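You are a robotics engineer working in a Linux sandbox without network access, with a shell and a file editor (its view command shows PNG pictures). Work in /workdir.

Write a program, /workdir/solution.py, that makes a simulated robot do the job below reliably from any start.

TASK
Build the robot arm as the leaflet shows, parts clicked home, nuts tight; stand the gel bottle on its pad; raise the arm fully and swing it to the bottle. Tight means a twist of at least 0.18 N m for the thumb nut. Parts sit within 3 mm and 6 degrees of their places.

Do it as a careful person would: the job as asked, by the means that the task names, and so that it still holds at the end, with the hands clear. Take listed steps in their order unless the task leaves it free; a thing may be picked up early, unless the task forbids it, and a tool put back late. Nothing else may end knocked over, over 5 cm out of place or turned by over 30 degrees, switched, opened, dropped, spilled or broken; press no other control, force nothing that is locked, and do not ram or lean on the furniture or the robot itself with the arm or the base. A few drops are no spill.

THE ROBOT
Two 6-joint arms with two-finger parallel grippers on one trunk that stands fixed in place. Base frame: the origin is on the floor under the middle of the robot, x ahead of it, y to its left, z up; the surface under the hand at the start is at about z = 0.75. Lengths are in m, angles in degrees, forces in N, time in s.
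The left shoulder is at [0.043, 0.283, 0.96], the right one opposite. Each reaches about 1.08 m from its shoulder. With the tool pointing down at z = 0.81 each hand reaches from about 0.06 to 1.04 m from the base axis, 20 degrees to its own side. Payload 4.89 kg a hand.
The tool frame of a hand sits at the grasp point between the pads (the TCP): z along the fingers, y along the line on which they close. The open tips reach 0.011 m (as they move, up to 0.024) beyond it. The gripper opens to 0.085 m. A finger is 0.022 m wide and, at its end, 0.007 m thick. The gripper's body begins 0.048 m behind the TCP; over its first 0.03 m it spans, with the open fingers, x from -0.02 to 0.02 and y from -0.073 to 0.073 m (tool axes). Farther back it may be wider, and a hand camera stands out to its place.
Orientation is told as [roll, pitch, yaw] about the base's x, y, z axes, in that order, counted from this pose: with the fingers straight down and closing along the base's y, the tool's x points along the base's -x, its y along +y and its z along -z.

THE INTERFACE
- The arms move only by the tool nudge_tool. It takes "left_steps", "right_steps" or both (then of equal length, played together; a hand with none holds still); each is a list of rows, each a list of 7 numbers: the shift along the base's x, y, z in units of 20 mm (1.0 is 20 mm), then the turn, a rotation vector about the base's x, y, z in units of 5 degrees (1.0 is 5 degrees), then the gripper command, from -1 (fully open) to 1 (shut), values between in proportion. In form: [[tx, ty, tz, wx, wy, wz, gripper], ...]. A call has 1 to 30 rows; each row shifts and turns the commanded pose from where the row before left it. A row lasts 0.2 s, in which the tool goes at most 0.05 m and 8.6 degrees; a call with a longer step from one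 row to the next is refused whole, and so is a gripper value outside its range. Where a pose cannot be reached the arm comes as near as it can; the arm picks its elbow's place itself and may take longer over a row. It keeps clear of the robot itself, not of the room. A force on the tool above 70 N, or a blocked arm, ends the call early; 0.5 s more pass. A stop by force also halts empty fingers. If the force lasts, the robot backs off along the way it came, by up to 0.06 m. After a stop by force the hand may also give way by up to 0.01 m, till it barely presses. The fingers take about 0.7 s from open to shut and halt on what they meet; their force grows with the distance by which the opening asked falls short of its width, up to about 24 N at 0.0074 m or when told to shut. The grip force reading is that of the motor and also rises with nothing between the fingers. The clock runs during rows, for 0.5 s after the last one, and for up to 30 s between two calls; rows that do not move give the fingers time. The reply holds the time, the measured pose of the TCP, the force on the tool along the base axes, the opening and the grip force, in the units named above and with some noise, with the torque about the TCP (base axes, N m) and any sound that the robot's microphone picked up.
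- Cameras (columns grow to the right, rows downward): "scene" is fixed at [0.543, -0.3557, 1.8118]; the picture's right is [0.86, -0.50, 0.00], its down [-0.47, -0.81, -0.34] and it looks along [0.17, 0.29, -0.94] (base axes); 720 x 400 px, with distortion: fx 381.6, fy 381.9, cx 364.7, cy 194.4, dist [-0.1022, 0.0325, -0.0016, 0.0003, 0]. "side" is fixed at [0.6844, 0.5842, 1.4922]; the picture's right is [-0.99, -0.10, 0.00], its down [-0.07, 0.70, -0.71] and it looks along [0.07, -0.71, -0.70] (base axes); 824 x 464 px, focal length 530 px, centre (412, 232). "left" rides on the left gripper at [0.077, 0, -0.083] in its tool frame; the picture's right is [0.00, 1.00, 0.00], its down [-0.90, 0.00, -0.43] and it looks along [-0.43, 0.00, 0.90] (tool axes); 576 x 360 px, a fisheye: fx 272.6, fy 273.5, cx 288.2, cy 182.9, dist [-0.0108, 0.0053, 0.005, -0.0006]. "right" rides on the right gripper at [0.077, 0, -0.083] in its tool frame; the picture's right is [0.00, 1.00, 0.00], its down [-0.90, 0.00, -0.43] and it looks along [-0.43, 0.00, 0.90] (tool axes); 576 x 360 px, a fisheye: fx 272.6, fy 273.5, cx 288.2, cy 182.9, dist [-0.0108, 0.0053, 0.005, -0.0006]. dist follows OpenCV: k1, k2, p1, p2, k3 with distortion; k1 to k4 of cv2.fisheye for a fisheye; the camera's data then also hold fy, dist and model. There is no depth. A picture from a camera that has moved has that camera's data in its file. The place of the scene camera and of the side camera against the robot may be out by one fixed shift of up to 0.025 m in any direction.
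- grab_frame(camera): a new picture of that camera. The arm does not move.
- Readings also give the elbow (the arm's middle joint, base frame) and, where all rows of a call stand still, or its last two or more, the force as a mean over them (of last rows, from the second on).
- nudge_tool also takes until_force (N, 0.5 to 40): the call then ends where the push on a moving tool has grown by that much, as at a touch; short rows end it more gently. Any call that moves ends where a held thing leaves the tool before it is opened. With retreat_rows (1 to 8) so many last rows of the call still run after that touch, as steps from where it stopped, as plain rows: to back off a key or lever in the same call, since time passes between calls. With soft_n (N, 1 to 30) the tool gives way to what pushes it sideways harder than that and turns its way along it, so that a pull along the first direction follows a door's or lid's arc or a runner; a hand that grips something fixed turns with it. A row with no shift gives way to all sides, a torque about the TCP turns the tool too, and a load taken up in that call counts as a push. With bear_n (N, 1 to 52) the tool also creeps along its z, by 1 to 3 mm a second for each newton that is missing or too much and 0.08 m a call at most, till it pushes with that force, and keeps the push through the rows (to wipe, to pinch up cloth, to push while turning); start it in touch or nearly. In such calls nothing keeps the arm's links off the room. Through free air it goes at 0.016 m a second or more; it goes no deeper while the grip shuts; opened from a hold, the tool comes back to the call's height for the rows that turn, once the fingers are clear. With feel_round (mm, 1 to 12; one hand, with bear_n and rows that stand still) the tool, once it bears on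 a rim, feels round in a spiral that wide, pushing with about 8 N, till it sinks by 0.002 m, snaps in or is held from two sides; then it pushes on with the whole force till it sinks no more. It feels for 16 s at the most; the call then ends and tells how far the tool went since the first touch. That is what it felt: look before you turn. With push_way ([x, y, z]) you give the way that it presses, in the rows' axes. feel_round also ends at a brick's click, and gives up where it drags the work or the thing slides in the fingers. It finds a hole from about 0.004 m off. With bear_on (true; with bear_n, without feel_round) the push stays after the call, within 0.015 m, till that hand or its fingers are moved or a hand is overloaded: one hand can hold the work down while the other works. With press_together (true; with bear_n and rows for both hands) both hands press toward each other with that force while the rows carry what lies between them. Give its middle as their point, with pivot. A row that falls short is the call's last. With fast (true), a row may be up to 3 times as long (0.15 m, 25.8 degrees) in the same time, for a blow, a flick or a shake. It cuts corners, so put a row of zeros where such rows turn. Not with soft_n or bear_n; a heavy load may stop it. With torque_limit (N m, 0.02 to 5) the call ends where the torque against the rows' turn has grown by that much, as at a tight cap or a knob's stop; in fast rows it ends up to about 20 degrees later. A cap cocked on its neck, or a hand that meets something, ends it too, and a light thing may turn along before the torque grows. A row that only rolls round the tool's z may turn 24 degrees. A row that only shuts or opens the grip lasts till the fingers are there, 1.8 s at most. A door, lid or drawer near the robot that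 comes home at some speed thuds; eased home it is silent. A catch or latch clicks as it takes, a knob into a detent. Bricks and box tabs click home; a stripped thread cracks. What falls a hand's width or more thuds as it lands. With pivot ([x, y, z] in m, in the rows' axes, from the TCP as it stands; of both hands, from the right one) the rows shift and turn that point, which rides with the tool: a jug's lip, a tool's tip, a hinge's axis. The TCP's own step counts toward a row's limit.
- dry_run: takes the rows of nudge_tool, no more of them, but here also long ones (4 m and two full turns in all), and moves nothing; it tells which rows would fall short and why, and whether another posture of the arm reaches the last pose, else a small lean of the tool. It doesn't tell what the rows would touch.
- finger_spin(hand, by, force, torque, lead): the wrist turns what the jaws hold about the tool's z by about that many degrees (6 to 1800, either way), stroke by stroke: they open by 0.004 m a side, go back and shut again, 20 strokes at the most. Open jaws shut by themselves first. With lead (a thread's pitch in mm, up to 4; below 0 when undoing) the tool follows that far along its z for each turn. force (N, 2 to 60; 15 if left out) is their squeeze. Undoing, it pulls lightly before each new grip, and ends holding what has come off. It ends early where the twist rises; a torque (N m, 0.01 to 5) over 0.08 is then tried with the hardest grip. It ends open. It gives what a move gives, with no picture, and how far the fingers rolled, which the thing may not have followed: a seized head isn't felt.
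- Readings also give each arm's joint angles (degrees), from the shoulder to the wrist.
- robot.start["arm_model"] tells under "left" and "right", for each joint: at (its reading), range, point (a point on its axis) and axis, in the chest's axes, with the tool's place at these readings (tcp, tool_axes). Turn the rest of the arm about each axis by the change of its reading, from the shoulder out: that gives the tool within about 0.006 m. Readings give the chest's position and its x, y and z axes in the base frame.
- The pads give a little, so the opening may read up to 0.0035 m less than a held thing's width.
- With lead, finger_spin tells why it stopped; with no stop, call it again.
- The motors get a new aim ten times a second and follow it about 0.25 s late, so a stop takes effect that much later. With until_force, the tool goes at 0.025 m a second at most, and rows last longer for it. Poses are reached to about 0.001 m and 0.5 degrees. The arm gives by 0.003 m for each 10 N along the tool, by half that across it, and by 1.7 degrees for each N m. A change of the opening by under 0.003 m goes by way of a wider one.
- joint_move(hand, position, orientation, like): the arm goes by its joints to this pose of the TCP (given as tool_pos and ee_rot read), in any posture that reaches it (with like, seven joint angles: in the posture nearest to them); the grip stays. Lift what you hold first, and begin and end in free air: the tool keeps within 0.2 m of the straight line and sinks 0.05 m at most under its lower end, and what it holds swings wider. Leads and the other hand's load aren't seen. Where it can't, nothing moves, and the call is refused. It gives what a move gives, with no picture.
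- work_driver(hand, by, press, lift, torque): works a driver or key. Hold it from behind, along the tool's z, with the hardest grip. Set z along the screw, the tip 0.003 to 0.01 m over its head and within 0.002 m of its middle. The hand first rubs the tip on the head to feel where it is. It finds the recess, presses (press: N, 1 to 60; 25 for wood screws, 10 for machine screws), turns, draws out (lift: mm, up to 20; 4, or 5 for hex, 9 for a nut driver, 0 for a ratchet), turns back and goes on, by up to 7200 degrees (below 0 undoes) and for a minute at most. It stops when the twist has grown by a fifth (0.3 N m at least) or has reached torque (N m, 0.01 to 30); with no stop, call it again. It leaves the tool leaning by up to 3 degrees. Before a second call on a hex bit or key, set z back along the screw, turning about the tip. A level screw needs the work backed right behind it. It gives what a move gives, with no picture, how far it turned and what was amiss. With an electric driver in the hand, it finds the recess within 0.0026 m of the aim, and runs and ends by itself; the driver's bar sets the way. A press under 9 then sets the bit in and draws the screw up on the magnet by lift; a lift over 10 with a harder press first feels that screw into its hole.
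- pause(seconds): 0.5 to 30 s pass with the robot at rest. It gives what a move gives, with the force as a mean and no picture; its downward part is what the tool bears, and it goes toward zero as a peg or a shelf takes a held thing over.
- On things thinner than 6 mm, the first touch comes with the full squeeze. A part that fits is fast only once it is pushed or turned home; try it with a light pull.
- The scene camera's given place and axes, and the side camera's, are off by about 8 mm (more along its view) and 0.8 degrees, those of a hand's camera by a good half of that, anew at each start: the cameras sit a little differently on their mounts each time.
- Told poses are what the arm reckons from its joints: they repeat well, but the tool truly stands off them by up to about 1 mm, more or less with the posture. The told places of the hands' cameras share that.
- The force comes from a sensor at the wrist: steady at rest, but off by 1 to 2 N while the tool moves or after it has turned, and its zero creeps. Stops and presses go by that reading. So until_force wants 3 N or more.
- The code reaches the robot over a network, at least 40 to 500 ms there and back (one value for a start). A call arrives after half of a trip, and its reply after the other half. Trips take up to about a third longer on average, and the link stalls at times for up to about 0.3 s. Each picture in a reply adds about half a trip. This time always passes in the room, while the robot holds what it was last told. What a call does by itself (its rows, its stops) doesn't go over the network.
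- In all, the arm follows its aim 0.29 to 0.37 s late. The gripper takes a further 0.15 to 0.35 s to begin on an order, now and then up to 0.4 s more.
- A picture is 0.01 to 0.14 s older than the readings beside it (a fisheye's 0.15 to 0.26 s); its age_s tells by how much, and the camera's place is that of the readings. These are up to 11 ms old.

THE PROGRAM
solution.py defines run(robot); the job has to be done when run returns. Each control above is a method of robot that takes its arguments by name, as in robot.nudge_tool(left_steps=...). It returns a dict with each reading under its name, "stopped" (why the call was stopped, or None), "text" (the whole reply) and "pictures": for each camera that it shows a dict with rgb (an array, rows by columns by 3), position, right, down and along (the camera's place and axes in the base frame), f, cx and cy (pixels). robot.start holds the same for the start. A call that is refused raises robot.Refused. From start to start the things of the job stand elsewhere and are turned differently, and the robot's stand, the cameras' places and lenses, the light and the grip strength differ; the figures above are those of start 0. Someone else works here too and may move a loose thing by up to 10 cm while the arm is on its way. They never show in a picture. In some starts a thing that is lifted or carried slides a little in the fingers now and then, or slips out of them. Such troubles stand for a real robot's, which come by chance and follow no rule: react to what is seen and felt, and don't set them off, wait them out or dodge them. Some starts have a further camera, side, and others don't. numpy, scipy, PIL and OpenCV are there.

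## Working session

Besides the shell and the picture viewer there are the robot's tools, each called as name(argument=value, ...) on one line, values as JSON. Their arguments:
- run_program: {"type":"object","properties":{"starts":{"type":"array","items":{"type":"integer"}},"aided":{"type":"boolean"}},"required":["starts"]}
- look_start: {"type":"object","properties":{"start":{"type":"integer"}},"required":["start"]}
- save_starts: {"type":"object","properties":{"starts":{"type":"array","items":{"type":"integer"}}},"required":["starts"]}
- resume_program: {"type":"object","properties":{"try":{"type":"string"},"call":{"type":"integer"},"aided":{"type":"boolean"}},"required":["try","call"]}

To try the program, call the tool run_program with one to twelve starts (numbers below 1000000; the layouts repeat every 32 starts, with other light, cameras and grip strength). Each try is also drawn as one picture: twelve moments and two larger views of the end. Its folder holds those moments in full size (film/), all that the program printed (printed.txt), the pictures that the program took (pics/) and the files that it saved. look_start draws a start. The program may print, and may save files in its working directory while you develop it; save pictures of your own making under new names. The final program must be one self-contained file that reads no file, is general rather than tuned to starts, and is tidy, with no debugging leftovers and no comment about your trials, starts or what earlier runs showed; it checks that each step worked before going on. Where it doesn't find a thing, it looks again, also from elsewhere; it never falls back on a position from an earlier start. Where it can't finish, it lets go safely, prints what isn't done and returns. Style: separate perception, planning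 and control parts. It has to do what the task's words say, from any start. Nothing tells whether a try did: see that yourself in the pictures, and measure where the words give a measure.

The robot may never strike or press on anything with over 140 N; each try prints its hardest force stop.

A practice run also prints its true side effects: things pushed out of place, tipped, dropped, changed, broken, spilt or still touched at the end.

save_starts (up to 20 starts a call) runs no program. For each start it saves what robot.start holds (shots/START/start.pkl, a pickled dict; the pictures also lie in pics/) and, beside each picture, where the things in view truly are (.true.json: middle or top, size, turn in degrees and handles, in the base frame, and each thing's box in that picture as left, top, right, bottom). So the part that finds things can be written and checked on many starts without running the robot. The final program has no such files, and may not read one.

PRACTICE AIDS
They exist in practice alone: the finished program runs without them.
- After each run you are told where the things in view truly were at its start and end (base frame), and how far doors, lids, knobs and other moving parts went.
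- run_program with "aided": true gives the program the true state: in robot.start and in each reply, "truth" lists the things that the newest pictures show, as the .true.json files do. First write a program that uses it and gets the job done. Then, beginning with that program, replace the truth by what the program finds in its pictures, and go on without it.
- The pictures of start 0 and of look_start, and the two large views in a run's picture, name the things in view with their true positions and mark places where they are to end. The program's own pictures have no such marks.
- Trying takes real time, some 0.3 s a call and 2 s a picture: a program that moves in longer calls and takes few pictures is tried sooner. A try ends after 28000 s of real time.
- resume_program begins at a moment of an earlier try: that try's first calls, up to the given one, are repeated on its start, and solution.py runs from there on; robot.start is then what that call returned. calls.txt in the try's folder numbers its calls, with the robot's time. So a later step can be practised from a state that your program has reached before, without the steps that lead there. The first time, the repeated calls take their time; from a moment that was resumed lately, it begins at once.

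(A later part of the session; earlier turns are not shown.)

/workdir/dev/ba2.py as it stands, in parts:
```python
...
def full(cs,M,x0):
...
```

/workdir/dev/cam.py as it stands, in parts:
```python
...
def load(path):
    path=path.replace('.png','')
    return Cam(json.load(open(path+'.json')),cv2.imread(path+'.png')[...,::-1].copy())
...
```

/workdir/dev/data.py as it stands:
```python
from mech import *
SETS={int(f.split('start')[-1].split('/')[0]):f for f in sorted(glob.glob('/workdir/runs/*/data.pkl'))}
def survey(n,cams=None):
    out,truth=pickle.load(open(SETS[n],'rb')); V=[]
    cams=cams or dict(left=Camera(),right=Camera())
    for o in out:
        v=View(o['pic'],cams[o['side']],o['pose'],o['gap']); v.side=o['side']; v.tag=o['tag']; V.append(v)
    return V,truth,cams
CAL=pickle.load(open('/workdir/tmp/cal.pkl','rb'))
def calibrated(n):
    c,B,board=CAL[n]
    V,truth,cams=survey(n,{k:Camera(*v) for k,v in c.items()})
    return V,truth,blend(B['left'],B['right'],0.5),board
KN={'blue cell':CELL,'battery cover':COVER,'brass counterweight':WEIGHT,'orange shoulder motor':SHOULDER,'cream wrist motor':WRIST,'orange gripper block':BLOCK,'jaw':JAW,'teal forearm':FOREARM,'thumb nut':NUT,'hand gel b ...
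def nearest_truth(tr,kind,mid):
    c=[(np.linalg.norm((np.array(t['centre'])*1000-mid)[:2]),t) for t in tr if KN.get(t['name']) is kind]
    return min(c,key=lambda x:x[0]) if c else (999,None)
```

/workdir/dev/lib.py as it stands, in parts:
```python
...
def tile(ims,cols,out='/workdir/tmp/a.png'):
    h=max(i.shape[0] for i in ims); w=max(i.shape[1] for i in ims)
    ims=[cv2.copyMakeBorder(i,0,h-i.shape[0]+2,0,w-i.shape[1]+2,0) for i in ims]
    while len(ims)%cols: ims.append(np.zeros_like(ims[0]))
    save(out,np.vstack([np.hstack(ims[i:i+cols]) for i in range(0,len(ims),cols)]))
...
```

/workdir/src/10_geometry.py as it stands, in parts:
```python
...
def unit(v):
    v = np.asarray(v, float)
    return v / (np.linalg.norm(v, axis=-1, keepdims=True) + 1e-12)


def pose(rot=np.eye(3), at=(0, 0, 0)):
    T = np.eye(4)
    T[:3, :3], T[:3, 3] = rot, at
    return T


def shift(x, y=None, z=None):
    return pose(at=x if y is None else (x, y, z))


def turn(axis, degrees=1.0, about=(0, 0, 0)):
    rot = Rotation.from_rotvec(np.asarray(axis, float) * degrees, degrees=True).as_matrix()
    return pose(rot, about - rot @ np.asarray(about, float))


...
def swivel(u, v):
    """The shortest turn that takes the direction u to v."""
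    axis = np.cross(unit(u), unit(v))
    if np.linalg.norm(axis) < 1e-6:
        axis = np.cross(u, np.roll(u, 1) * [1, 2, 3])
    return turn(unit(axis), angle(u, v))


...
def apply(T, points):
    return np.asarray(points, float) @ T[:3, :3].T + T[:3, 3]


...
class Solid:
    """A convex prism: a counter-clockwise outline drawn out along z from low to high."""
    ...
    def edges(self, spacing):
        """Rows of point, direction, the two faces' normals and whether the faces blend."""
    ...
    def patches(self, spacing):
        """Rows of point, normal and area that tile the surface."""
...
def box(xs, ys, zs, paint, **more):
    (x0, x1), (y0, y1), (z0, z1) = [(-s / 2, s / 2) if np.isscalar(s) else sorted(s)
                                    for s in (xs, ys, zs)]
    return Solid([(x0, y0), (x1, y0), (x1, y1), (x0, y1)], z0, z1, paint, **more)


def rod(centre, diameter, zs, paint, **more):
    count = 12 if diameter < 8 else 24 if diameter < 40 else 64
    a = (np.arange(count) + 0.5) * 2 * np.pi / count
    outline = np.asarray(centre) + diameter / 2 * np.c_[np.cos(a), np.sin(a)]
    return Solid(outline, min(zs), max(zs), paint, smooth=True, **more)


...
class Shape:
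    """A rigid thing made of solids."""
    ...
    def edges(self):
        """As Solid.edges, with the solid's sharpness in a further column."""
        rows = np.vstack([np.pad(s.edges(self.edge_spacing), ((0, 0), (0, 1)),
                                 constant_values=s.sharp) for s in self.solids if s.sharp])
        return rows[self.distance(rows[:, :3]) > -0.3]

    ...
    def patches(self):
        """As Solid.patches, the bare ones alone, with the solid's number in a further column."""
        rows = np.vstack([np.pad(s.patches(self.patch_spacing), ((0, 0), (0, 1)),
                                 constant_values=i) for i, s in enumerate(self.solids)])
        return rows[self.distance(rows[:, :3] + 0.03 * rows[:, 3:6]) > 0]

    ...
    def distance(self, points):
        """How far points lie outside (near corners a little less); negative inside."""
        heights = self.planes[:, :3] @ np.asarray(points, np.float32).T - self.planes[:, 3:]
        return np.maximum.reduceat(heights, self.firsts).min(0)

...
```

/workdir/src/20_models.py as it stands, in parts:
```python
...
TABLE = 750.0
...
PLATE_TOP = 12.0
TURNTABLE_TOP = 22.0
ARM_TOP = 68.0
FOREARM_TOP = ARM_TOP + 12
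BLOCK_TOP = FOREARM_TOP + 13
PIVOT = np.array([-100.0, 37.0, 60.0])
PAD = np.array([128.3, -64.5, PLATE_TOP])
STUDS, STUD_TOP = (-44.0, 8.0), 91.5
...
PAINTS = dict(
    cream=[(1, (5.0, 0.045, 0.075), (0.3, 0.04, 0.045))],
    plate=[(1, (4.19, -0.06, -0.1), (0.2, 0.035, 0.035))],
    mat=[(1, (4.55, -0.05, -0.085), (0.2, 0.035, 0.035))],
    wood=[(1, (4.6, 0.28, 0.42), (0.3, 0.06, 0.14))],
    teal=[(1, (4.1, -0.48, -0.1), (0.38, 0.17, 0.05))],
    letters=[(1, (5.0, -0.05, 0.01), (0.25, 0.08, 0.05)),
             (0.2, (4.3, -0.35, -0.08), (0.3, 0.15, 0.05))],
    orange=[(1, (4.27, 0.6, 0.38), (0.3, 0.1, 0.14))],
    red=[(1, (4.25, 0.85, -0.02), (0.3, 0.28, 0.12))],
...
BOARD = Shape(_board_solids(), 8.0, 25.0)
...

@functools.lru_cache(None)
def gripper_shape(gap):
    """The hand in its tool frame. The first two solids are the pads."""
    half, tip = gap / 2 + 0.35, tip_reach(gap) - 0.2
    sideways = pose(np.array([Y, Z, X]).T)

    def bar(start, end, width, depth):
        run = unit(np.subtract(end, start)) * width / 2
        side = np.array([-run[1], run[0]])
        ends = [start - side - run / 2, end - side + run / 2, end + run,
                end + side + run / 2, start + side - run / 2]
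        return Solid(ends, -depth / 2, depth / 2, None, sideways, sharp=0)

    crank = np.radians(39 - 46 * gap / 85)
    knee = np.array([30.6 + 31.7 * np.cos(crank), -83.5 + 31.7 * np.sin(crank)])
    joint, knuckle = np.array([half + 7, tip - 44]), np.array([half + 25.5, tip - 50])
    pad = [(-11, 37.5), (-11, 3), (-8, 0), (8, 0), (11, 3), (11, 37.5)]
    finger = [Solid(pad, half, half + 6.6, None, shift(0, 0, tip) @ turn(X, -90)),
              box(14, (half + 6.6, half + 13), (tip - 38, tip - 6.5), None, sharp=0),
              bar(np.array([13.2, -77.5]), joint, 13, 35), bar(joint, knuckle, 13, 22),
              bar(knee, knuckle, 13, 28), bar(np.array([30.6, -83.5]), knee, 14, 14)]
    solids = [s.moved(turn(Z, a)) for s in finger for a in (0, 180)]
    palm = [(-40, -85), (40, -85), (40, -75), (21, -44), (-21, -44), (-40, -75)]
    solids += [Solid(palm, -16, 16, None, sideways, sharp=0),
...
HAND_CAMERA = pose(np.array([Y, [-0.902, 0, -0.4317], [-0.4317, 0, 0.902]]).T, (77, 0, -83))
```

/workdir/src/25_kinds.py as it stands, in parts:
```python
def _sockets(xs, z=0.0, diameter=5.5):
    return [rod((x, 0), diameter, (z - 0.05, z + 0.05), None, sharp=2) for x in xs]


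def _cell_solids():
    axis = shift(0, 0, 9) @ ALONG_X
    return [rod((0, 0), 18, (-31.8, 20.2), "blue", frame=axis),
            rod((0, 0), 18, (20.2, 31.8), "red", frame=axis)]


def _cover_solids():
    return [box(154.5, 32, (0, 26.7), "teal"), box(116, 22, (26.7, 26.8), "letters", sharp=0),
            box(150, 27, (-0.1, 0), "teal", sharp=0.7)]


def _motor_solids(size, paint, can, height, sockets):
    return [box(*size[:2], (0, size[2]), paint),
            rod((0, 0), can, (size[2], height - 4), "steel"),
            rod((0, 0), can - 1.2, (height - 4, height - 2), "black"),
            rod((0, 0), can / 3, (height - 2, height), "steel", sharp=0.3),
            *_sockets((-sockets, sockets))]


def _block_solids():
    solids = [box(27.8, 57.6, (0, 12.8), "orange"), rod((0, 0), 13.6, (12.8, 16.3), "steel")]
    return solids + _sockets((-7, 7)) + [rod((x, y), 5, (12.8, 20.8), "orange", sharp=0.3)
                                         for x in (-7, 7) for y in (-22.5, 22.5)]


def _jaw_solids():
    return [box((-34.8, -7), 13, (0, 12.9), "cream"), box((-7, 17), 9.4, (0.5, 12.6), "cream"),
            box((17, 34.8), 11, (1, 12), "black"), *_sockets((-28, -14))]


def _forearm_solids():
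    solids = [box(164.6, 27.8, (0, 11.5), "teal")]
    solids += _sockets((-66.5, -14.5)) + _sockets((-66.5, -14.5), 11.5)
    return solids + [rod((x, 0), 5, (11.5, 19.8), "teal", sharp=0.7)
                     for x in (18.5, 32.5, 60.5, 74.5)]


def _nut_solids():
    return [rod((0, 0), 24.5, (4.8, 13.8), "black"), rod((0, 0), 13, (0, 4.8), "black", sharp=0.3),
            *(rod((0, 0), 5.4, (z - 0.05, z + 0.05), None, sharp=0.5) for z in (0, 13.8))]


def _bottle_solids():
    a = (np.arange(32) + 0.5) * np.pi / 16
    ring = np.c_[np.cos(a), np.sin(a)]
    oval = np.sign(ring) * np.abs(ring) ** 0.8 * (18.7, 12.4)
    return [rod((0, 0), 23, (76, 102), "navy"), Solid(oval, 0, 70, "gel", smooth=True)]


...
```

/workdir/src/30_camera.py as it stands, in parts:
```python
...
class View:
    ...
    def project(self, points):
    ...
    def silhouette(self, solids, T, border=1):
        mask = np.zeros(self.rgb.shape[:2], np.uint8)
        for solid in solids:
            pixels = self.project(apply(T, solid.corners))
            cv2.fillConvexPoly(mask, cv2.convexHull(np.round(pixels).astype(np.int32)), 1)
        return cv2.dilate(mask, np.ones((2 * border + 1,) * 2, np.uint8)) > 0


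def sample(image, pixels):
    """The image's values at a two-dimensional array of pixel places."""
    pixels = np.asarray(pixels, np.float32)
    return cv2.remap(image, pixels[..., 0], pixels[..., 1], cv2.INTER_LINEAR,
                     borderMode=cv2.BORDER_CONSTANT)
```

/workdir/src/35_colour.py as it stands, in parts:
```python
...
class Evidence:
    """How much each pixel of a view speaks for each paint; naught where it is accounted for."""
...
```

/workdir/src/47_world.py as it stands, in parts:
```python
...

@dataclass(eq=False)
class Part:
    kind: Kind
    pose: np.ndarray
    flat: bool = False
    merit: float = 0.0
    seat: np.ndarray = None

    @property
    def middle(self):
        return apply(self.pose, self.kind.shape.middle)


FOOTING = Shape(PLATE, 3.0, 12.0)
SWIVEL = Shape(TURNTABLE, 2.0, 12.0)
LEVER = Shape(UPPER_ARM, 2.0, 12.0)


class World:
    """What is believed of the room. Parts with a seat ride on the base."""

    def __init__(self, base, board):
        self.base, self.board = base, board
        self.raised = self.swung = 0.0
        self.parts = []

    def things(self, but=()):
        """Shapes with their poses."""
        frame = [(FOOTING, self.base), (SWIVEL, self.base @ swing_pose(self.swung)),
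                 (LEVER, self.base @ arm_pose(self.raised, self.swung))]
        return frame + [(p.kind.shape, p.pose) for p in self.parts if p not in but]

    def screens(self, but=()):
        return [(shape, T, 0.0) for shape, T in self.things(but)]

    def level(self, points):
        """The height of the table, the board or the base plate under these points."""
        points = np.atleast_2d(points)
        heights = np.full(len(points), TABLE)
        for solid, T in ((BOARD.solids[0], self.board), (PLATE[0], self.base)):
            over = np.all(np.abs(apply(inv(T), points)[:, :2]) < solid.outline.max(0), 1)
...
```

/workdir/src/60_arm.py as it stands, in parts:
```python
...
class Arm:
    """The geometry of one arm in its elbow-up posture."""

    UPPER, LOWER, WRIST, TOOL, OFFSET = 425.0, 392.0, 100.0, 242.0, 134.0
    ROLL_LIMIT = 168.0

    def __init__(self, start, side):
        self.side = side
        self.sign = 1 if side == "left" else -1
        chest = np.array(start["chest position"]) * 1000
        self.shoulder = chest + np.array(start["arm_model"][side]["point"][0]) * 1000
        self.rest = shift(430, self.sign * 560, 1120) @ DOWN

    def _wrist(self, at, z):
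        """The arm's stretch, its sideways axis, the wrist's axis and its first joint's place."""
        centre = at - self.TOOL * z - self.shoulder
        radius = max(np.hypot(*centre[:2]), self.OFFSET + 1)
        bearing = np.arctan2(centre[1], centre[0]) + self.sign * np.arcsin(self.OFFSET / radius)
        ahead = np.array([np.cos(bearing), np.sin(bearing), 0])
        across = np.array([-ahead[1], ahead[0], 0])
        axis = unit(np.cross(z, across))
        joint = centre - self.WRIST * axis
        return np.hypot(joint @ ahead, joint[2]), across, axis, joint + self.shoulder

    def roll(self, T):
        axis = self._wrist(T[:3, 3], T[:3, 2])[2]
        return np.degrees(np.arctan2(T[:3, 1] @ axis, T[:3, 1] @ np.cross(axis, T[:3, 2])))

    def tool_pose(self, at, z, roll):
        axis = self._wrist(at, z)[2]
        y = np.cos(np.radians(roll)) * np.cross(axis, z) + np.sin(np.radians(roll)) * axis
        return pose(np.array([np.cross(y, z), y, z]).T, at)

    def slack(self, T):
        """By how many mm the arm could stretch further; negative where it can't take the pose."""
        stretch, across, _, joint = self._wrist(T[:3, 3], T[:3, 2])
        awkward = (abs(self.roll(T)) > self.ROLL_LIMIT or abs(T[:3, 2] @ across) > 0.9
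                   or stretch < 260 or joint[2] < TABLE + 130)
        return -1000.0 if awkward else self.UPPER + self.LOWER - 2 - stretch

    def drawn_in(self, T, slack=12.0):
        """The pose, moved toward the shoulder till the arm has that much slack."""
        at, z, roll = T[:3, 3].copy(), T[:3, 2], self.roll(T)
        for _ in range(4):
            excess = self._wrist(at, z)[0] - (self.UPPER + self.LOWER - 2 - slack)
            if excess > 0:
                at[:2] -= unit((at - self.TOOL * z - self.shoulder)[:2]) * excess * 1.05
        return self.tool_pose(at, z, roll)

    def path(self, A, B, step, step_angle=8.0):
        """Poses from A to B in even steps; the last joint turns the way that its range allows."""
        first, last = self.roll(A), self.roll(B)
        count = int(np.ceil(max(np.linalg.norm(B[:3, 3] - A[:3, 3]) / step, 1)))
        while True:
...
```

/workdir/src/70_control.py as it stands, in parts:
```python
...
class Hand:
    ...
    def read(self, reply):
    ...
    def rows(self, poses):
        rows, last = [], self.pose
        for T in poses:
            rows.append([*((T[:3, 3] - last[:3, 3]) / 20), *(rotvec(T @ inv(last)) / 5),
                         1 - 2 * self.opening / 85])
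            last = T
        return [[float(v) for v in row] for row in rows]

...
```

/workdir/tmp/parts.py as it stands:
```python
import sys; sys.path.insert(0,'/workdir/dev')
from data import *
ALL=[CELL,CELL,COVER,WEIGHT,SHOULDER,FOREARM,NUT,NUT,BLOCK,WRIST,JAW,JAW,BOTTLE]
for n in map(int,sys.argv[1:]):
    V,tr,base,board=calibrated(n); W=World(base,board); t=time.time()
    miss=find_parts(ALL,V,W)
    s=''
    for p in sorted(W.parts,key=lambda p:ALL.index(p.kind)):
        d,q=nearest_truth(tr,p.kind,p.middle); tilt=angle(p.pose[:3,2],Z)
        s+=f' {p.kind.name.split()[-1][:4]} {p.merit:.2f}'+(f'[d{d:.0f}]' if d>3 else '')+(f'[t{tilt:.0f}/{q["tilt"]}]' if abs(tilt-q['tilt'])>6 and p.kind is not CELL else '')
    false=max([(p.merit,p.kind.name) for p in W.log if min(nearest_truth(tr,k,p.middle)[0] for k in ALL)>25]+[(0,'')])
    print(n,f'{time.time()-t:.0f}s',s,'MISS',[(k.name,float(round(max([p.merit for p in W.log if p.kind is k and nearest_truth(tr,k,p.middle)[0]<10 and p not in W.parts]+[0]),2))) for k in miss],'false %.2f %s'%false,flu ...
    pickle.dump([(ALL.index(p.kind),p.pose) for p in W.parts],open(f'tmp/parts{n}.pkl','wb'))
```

View /workdir/tmp/a.png

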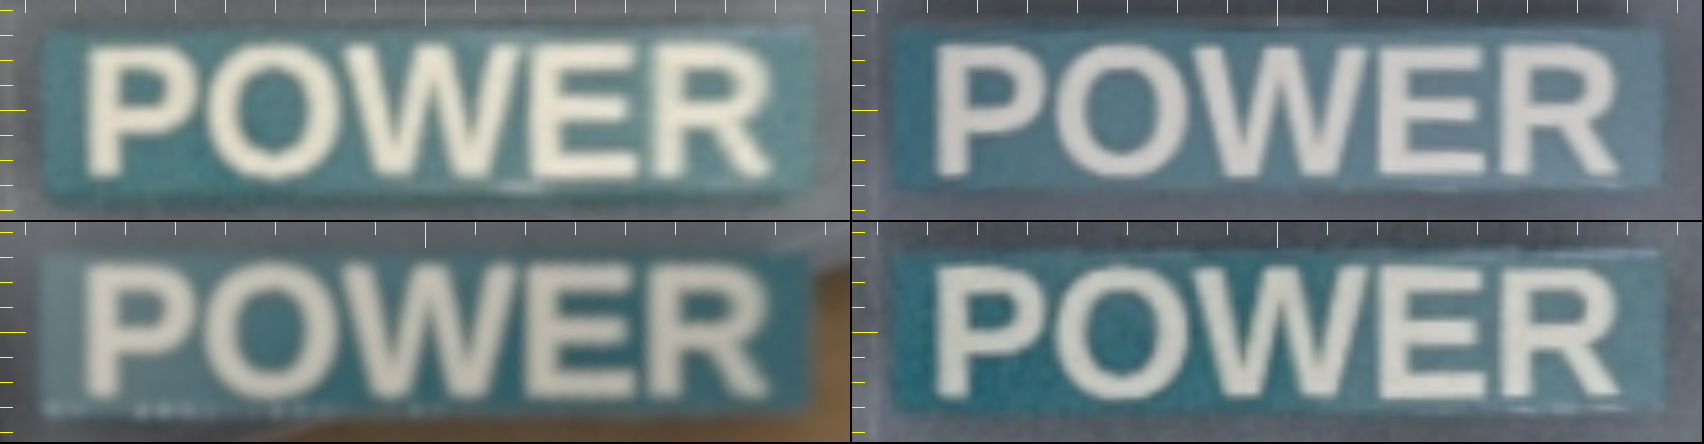

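```bash
cd /workdir; export OMP_NUM_THREADS=1; python - <<'E'
p='src/10_geometry.py'; s=open(p).read()
s=s.replace("        return rows[self.distance(rows[:, :3] + 0.03 * rows[:, 3:6]) > 0]","        return rows[(self.distance(rows[:, :3] + 0.03 * rows[:, 3:6]) > 0) & (rows[:, 6] > 2)]")
open(p,'w').write(s)

p='src/25_kinds.py'; s=open(p).read()
a=s.index('def _cover_solids'); b=s.index('def _motor_solids')
s=s[:a]+'''def _cover_solids():
    """The cover, with the straight strokes of the word on its top."""
    top = (26.7, 26.8)
    stems = [(-65.1, -65.1, -13.2, 13), (-49, -49, 0.5, 8.5), (-41.5, -41.5, -5.5, 5.5),
             (-21, -21, -5.5, 5.5), (-7.3, -13.8, -13.2, 13), (-6, 0, -8, 8), (7.6, 1.6, -8, 8),
             (8.6, 15.2, -13.2, 13), (23.3, 23.3, -13.2, 13), (48.1, 48.1, -13.2, 13),
             (64.6, 64.6, 1.5, 8.5), (66, 59.5, -13.2, -3.3)]
    bars = [(-62.2, -52, 10.8), (-62.2, -52, -2), (-36, -26.5, 11.1), (-36, -26.5, -11.2),
            (26.2, 41, 10.8), (26.2, 40, 0), (26.2, 41.6, -11), (51, 62, 10.8), (51, 62, -1)]
    solids = [box(154.5, 32, (0, top[0]), "teal"), box(150, 27, (-0.1, 0), "teal", sharp=0.7)]
    solids += [Solid([(a - 2.8, low), (a + 2.8, low), (b + 2.8, high), (b - 2.8, high)], *top,
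                     "letters", sharp=0.8) for a, b, low, high in stems]
    return solids + [box((a, b), (y - 2.2, y + 2.2), top, "letters", sharp=0.8) for a, b, y in bars]


'''+s[b:]
a=s.index('@dataclass(eq=False)\nclass Kind')
s=s[:a]+'''@dataclass(eq=False)
class Kind:
    """A kind of loose part. Its first solid has the paint by which it is sought.

    downs: the directions in its frame that can face the ground, the proper one first.
    holds: where fingers may take it, as a box's middle and size and the axes to close along.
    alike: how many turns about its z leave it the same.
    seats: its places in the base's frame.
    """
    name: str
    solids: list
    downs: list
    holds: list
    alike: int
    seats: list
    clicks: bool = True

    def __post_init__(self):
        size = np.ptp(np.vstack([s.corners for s in self.solids]), axis=0).max()
        self.shape = Shape(self.solids, 1.5, 6.0 if size < 120 else 8.5)
        self.symmetries = [turn(Z, a) for a in np.arange(self.alike) * 360 / self.alike]
        self.seats = [shift(seat) for seat in self.seats]

    def rest(self, down):
        """The pose in which it lies that way on z = 0 with its middle over the origin."""
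        T = swivel(down, -Z)
        middle = apply(T, self.shape.middle)
        return shift(-middle[0], -middle[1], -apply(T, self.shape.corners)[:, 2].min()) @ T


LINE = PIVOT[1]
CELL = Kind("cell", _cell_solids(), [-Z],
            [((0, 0, 9), (40, 18, 14), "y"), ((0, 0, 9), (63.6, 16, 16), "x")], 1,
            [(-117, -65, 15.5), (-43, -65, 15.5)])
COVER = Kind("battery cover", _cover_solids(), [-Z, Y, -Y, Z, X, -X],
             [((x, 0, 13.3), (44, 32, 26.7), "yz") for x in (0, -52, 52)], 1,
             [(-80, -65, PLATE_TOP)])
WEIGHT = Kind("counterweight", [box(25.6, 29.6, (0, 17.8), "brass"), *_sockets((-7, 7))],
              [-Z, Y, X, Z], [((0, 0, 8.9), (25.6, 29.6, 17.8), "xyz")], 2,
              [(-141.5, LINE, ARM_TOP)])
SHOULDER = Kind("shoulder motor", _motor_solids((35.7, 25.6, 44.2), "orange", 22, 75, 9),
                [-Z, Y, X], [((0, 0, z), (35.7, 25.6, 24), "xy") for z in (32, 20)], 2,
                [(PIVOT[0], 77.5, TURNTABLE_TOP)])
FOREARM = Kind("forearm", _forearm_solids(), [-Z, Y, -Y, Z],
               [((x, 0, 5.7), (40, 27.8, 11.5), axes)
                for x, axes in ((0, "yz"), (-40, "yz"), (40, "y"))], 1,
               [(22.5, LINE, ARM_TOP)], clicks=False)
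NUT = Kind("thumb nut", _nut_solids(), [-Z, X, Z], [((0, 0, 9.3), (16, 24.5, 9), "y")], 24,
           [(x, LINE, FOREARM_TOP) for x in STUDS], clicks=False)
BLOCK = Kind("gripper block", _block_solids(), [-Z, Y, X, Z],
             [((0, 0, 6.4), (27.8, 57.6, 12.8), "xy")], 2, [(90, LINE, FOREARM_TOP)])
WRIST = Kind("wrist motor", _motor_solids((28, 22, 15.5), "cream", 15.7, 38, 7), [-Z, Y, X],
             [((0, 0, 7.7), (28, 22, 15.5), "xy")], 2, [(48, LINE, FOREARM_TOP)])
JAW = Kind("jaw", _jaw_solids(), [-Z, Y, -Y, Z],
           [((-21, 0, 6.4), (27.8, 13, 12.9), "yz"), ((0, 0, 6.4), (69.6, 11, 11), "x")], 1,
           [(111, LINE + y, BLOCK_TOP) for y in (-22.5, 22.5)])
BOTTLE = Kind("gel bottle", _bottle_solids(), [-Z, Y],
              [((0, 0, z), (37.4, 24.8, 30), "xy") for z in (56, 40)], 12, [PAD], clicks=False)

LEAFLET = [CELL, CELL, COVER, WEIGHT, SHOULDER, FOREARM, NUT, NUT, BLOCK, WRIST, JAW, JAW, BOTTLE]
'''
s=s.replace('''              [((0, 0, z), (37.4, 24.8, 30), "xy") for z in (56, 40)], 12, [PAD], clicks=False)''','''              [((0, 0, z), (37.4, 24.8, 30), "xy") for z in (56, 40)], 2, [PAD], clicks=False)''')
open(p,'w').write(s)

p='src/20_models.py'; s=open(p).read()
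s=s.replace('''    letters=[(1, (5.0, -0.05, 0.01), (0.25, 0.08, 0.05)),
             (0.2, (4.3, -0.35, -0.08), (0.3, 0.15, 0.05))],
''','''    letters=[(1, (5.0, -0.02, 0.03), (0.28, 0.08, 0.06))],
''')
s=s.rstrip('\n')+'''


@functools.lru_cache(None)
def hand_points(gap):
    """Points on the hand: close-set ones on the fingers' ends, and wide-set ones on the rest."""
    solids = gripper_shape(gap).solids
    ends = [s.edges(5.0)[:, :3] for s in solids[:4]] + [s.corners for s in solids[:4]]
    housings = [box(30, 30, (-28, 1), None, frame=HAND_CAMERA),
                box((-60, -35), 50, (-125, -80), None), rod((0, 0), 82, (-200, -150), None)]
    rest = [s.corners for s in solids[4:-1] + housings[:2]]
    rest += [Shape(solids[4:] + housings, patch_spacing=18).patches[:, :3]]
    return _thinned(np.vstack(ends), 3.0), _thinned(np.vstack(rest), 9.0)


def _thinned(points, spacing):
    """The points, without those that lie close to one that stands out farther."""
    kept = np.empty((0, 3))
    for point in points[np.argsort(-np.linalg.norm(points - points.mean(0), axis=1))]:
        if np.all(np.linalg.norm(kept - point, axis=1) > spacing):
            kept = np.vstack([kept, point])
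    return kept
'''
open(p,'w').write(s)

p='src/60_arm.py'; s=open(p).read()
a=s.index('    def _wrist'); b=s.index('    def drawn_in')
s=s[:a]+'''    def _wrist(self, at, z):
        """The arm's stretch, its sideways axis, the wrist's axis and its first joint's place."""
        centre = at - self.TOOL * z - self.shoulder
        radius = np.maximum(np.hypot(centre[..., 0], centre[..., 1]), self.OFFSET + 1)
        bearing = (np.arctan2(centre[..., 1], centre[..., 0])
                   + self.sign * np.arcsin(self.OFFSET / radius))
        ahead = np.stack([np.cos(bearing), np.sin(bearing), 0 * bearing], -1)
        across = np.cross(Z, ahead)
        axis = unit(np.cross(z, across))
        joint = centre - self.WRIST * axis
        return np.hypot(dot(joint, ahead), joint[..., 2]), across, axis, joint + self.shoulder

    def roll(self, T):
        y, z = T[..., :3, 1], T[..., :3, 2]
        axis = self._wrist(T[..., :3, 3], z)[2]
        return np.degrees(np.arctan2(dot(y, axis), dot(y, np.cross(axis, z))))

    def tool_pose(self, at, z, roll):
        axis = self._wrist(at, z)[2]
        y = np.cos(np.radians(roll)) * np.cross(axis, z) + np.sin(np.radians(roll)) * axis
        return pose(np.array([np.cross(y, z), y, z]).T, at)

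    def slack(self, T):
        """By how many mm the arm could stretch further; negative where it can't take the pose."""
        at, z = T[..., :3, 3], T[..., :3, 2]
        stretch, across, _, joint = self._wrist(at, z)
        awkward = ((np.abs(self.roll(T)) > self.ROLL_LIMIT) | (np.abs(dot(z, across)) > 0.9)
                   | (stretch < 260) | (joint[..., 2] < TABLE + 120)
                   | (self.sign * at[..., 1] < -self.OVERREACH))
        return np.where(awkward, -1000.0, self.UPPER + self.LOWER - 2 - stretch)

    def wrist_points(self, T):
        """Points on the undersides of the wrist's three housings."""
        at, z = T[..., :3, 3], T[..., :3, 2]
        _, across, _, joint = self._wrist(at, z)
        centres = [at - self.TOOL * z, at - (self.TOOL + 40) * z, joint, joint - 30 * self.sign * across,
                   joint + 80 * self.sign * across, joint + 150 * self.sign * across]
        ring = np.array([[0, 0, -50], [38, 0, -30], [-38, 0, -30], [0, 38, -30], [0, -38, -30]])
        return np.concatenate([c[..., None, :] + ring for c in centres], -2)

'''+s[b:]
s=s.replace("    ROLL_LIMIT = 168.0\n","    ROLL_LIMIT, OVERREACH = 168.0, 350.0\n")
open(p,'w').write(s)
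p='src/10_geometry.py'; s=open(p).read()
s=s.replace('''def pose(rot''','''def dot(u, v):
    return np.sum(u * v, -1)


def pose(rot''')
open(p,'w').write(s)
E
cat > src/50_clutter.py <<'E'


def find_clutter(views, world):
    """How high unknown things may stand on each cell of a 5 mm grid over the workspace.

    A place is free if the views look through it onto the bare table or onto known things.
    """
    xs, ys = (np.arange(low + 2.5, high, 5, dtype=np.float32) for low, high in WORKSPACE)
    grid = np.dstack(np.meshgrid(xs, ys, indexing="ij"))
    maps = []
    for view in views:
        evidence = Evidence(view)
        redness, warmth = (evidence.colour - PAINTS["wood"][0][1]).transpose(2, 0, 1)[1:]
        bare = (np.abs(redness) < 0.16) & (np.abs(warmth - 0.05) < 0.3)
        for shape, T in world.things() + [(BOARD, world.board)]:
            bare |= view.silhouette(shape.solids, T, 3)
        maps.append(np.dstack([bare & evidence.open, evidence.open]).astype(np.float32))
    heights = np.zeros(grid.shape[:2], np.float32)
    standing = np.ones(grid.shape[:2], bool)
    for height in (8, 16, 25, 35, 45, 55, 65, 80, 100, 125, 150, 190):
        points = np.dstack([grid, np.full_like(heights, TABLE + height)])
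        free, seen = sum(sample(m, v.project(points)) for m, v in zip(maps, views)).transpose(2, 0, 1)
        standing &= free < np.maximum(0.8, 0.2 * seen)
        heights[standing] = height + 5
    return ndimage.grey_opening(heights, 2) + TABLE
E
cat > src/55_terrain.py <<'E'


# --------------------------------------------------------------------------------------
# Planning: what is in the way
# --------------------------------------------------------------------------------------

class Terrain:
    """The heights of the room on a 1 mm grid: known things tightly and widely, and clutter."""

    ORIGIN = np.array([WORKSPACE[0][0], WORKSPACE[1][0]], np.float32)

    def __init__(self, world, but=()):
        self.clutter = np.kron(world.clutter, np.ones((5, 5), np.float32))
        self.tight = np.full(self.clutter.shape, TABLE + 0.8, np.float32)
        for shape, T in world.things(but) + [(BOARD, world.board)]:
            for solid in shape.solids:
                self._stamp(solid, T)
        self.wide = cv2.dilate(self.tight, cv2.getStructuringElement(cv2.MORPH_ELLIPSE, (11, 11)))
        self.everything = cv2.dilate(np.maximum(self.wide, self.clutter), np.ones((13, 13)))

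    def _stamp(self, solid, T, grown=0.8):
        corners = apply(T, solid.corners)[:, :2] - self.ORIGIN
        low = np.clip(corners.min(0) - 2, 0, self.tight.shape).astype(int)
        high = np.clip(corners.max(0) + 3, 0, self.tight.shape).astype(int)
        normals = solid.planes[:, :3] @ T[:3, :3].T
        offsets = solid.planes[:, 3] + normals @ (T[:3, 3] - [*self.ORIGIN, 0]) + grown
        x, y = np.ogrid[low[0]:high[0], low[1]:high[1]]
        top, bottom = np.inf, -np.inf
        for (nx, ny, nz), offset in zip(normals, offsets):
            z = (offset - nx * x - ny * y) / (nz if abs(nz) > 1e-5 else 1e-5)
            top, bottom = (top, np.maximum(bottom, z)) if nz < -1e-5 else (np.minimum(top, z), bottom)
        window = self.tight[low[0]:high[0], low[1]:high[1]]
        window[:] = np.maximum(window, np.where(top >= bottom, top, 0))

    def under(self, heights, points):
        cells = np.rint(points[..., :2] - self.ORIGIN).astype(int)
        return heights[np.clip(cells[..., 0], 0, heights.shape[0] - 1),
                       np.clip(cells[..., 1], 0, heights.shape[1] - 1)]

    def clearance(self, heights, points):
        """How far the lowest of each row of points is above these heights."""
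        return (points[..., 2] - self.under(heights, points)).min(-1)


def carried(poses, points):
    """The points under each of the poses."""
    poses = np.asarray(poses, np.float32)
    return np.float32(points) @ poses[..., :3, :3].swapaxes(-1, -2) + poses[..., None, :3, 3]
E
python - <<'E'
p='/workdir/src/47_world.py'; s=open(p).read()
s=s.replace("        self.parts = []\n","        self.parts = []\n        self.clutter = None\n")
open(p,'w').write(s)
E
cat >> dev/data.py <<'E'
def world_of(n,clutter=True):
    V,tr,base,board=calibrated(n); W=World(base,board)
    W.parts=[Part(LEAFLET[i],T,f) for i,T,f in pickle.load(open(f'/workdir/tmp/parts{n}.pkl','rb'))]
    if clutter: W.clutter=find_clutter(V,W)
    return W,V,tr
def arms_of(n):
    st=pickle.load(open(f'/workdir/shots/{n}/start.pkl','rb')); return [Arm(st,'left'),Arm(st,'right')]
E
sed -i 's/(ALL.index(p.kind),p.pose)/(ALL.index(p.kind),p.pose,p.flat)/' tmp/parts.py
python tmp/parts.py 0 2 4 5 6 7 8 > tmp/l1.txt & python tmp/parts.py 10 13 14 19 21 27 28 > tmp/l.txt; wait; cat tmp/l1.txt tmp/l.txt | sed 's/cell [0-9.]* cell [0-9.]*//; s/coun.*MISS/MISS/'
cat > tmp/t.py <<'E'
import sys; sys.path.insert(0,'/workdir/dev')
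from data import *
ims=[]
for n in (0,4,8,13,21,27):
    t=time.time(); W,V,tr=world_of(n); t1=time.time(); Tn=Terrain(W); print(t1-t,time.time()-t1)
    im=np.dstack([np.clip((Tn.clutter-750)*2,0,255),np.clip((Tn.tight-750)*3,0,255),np.clip((Tn.clutter-750)*8,0,255)*0.5])[::-1,::-1].astype(np.uint8)
    ims.append(cv2.resize(im,None,fx=.45,fy=.45,interpolation=cv2.INTER_AREA))
tile(ims,3); print([len(x) for x in hand_points(30.)])
E
python tmp/t.py
```

```text
0 19s   cove 0.82 MISS [] false 0.62 thumb nut
2 17s   cove 0.83 MISS [] false 0.64 counterweight
4 15s   cove 0.80[t34/27] MISS [] false 0.55 counterweight
5 14s   cove 0.76 MISS [] false 0.53 counterweight
6 14s   cove 0.82 MISS [] false 0.53 counterweight
7 13s   cove 0.75 MISS [] false 0.45 counterweight
8 13s   cove 0.79 MISS [] false 0.70 counterweight
10 15s   cove 0.83 MISS [] false 0.52 thumb nut
13 17s   cove 0.71 MISS [] false 0.55 counterweight
14 13s   cove 0.79 MISS [] false 0.55 forearm
19 17s   cove 0.74 MISS [] false 0.47 counterweight
21 13s   cove 0.83 MISS [] false 0.43 thumb nut
27 15s   cove 0.83 MISS [] false 0.58 thumb nut
28 13s   cove 0.82 MISS [] false 0.54 thumb nut
0.7253193855285645 0.03294873237609863
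0.7024707794189453 0.027985334396362305
0.695167064666748 0.029307842254638672
0.7447514533996582 0.041936635971069336
0.7031915187835693 0.029212474822998047
0.728938102722168 0.029471635818481445
[192, 291]
```

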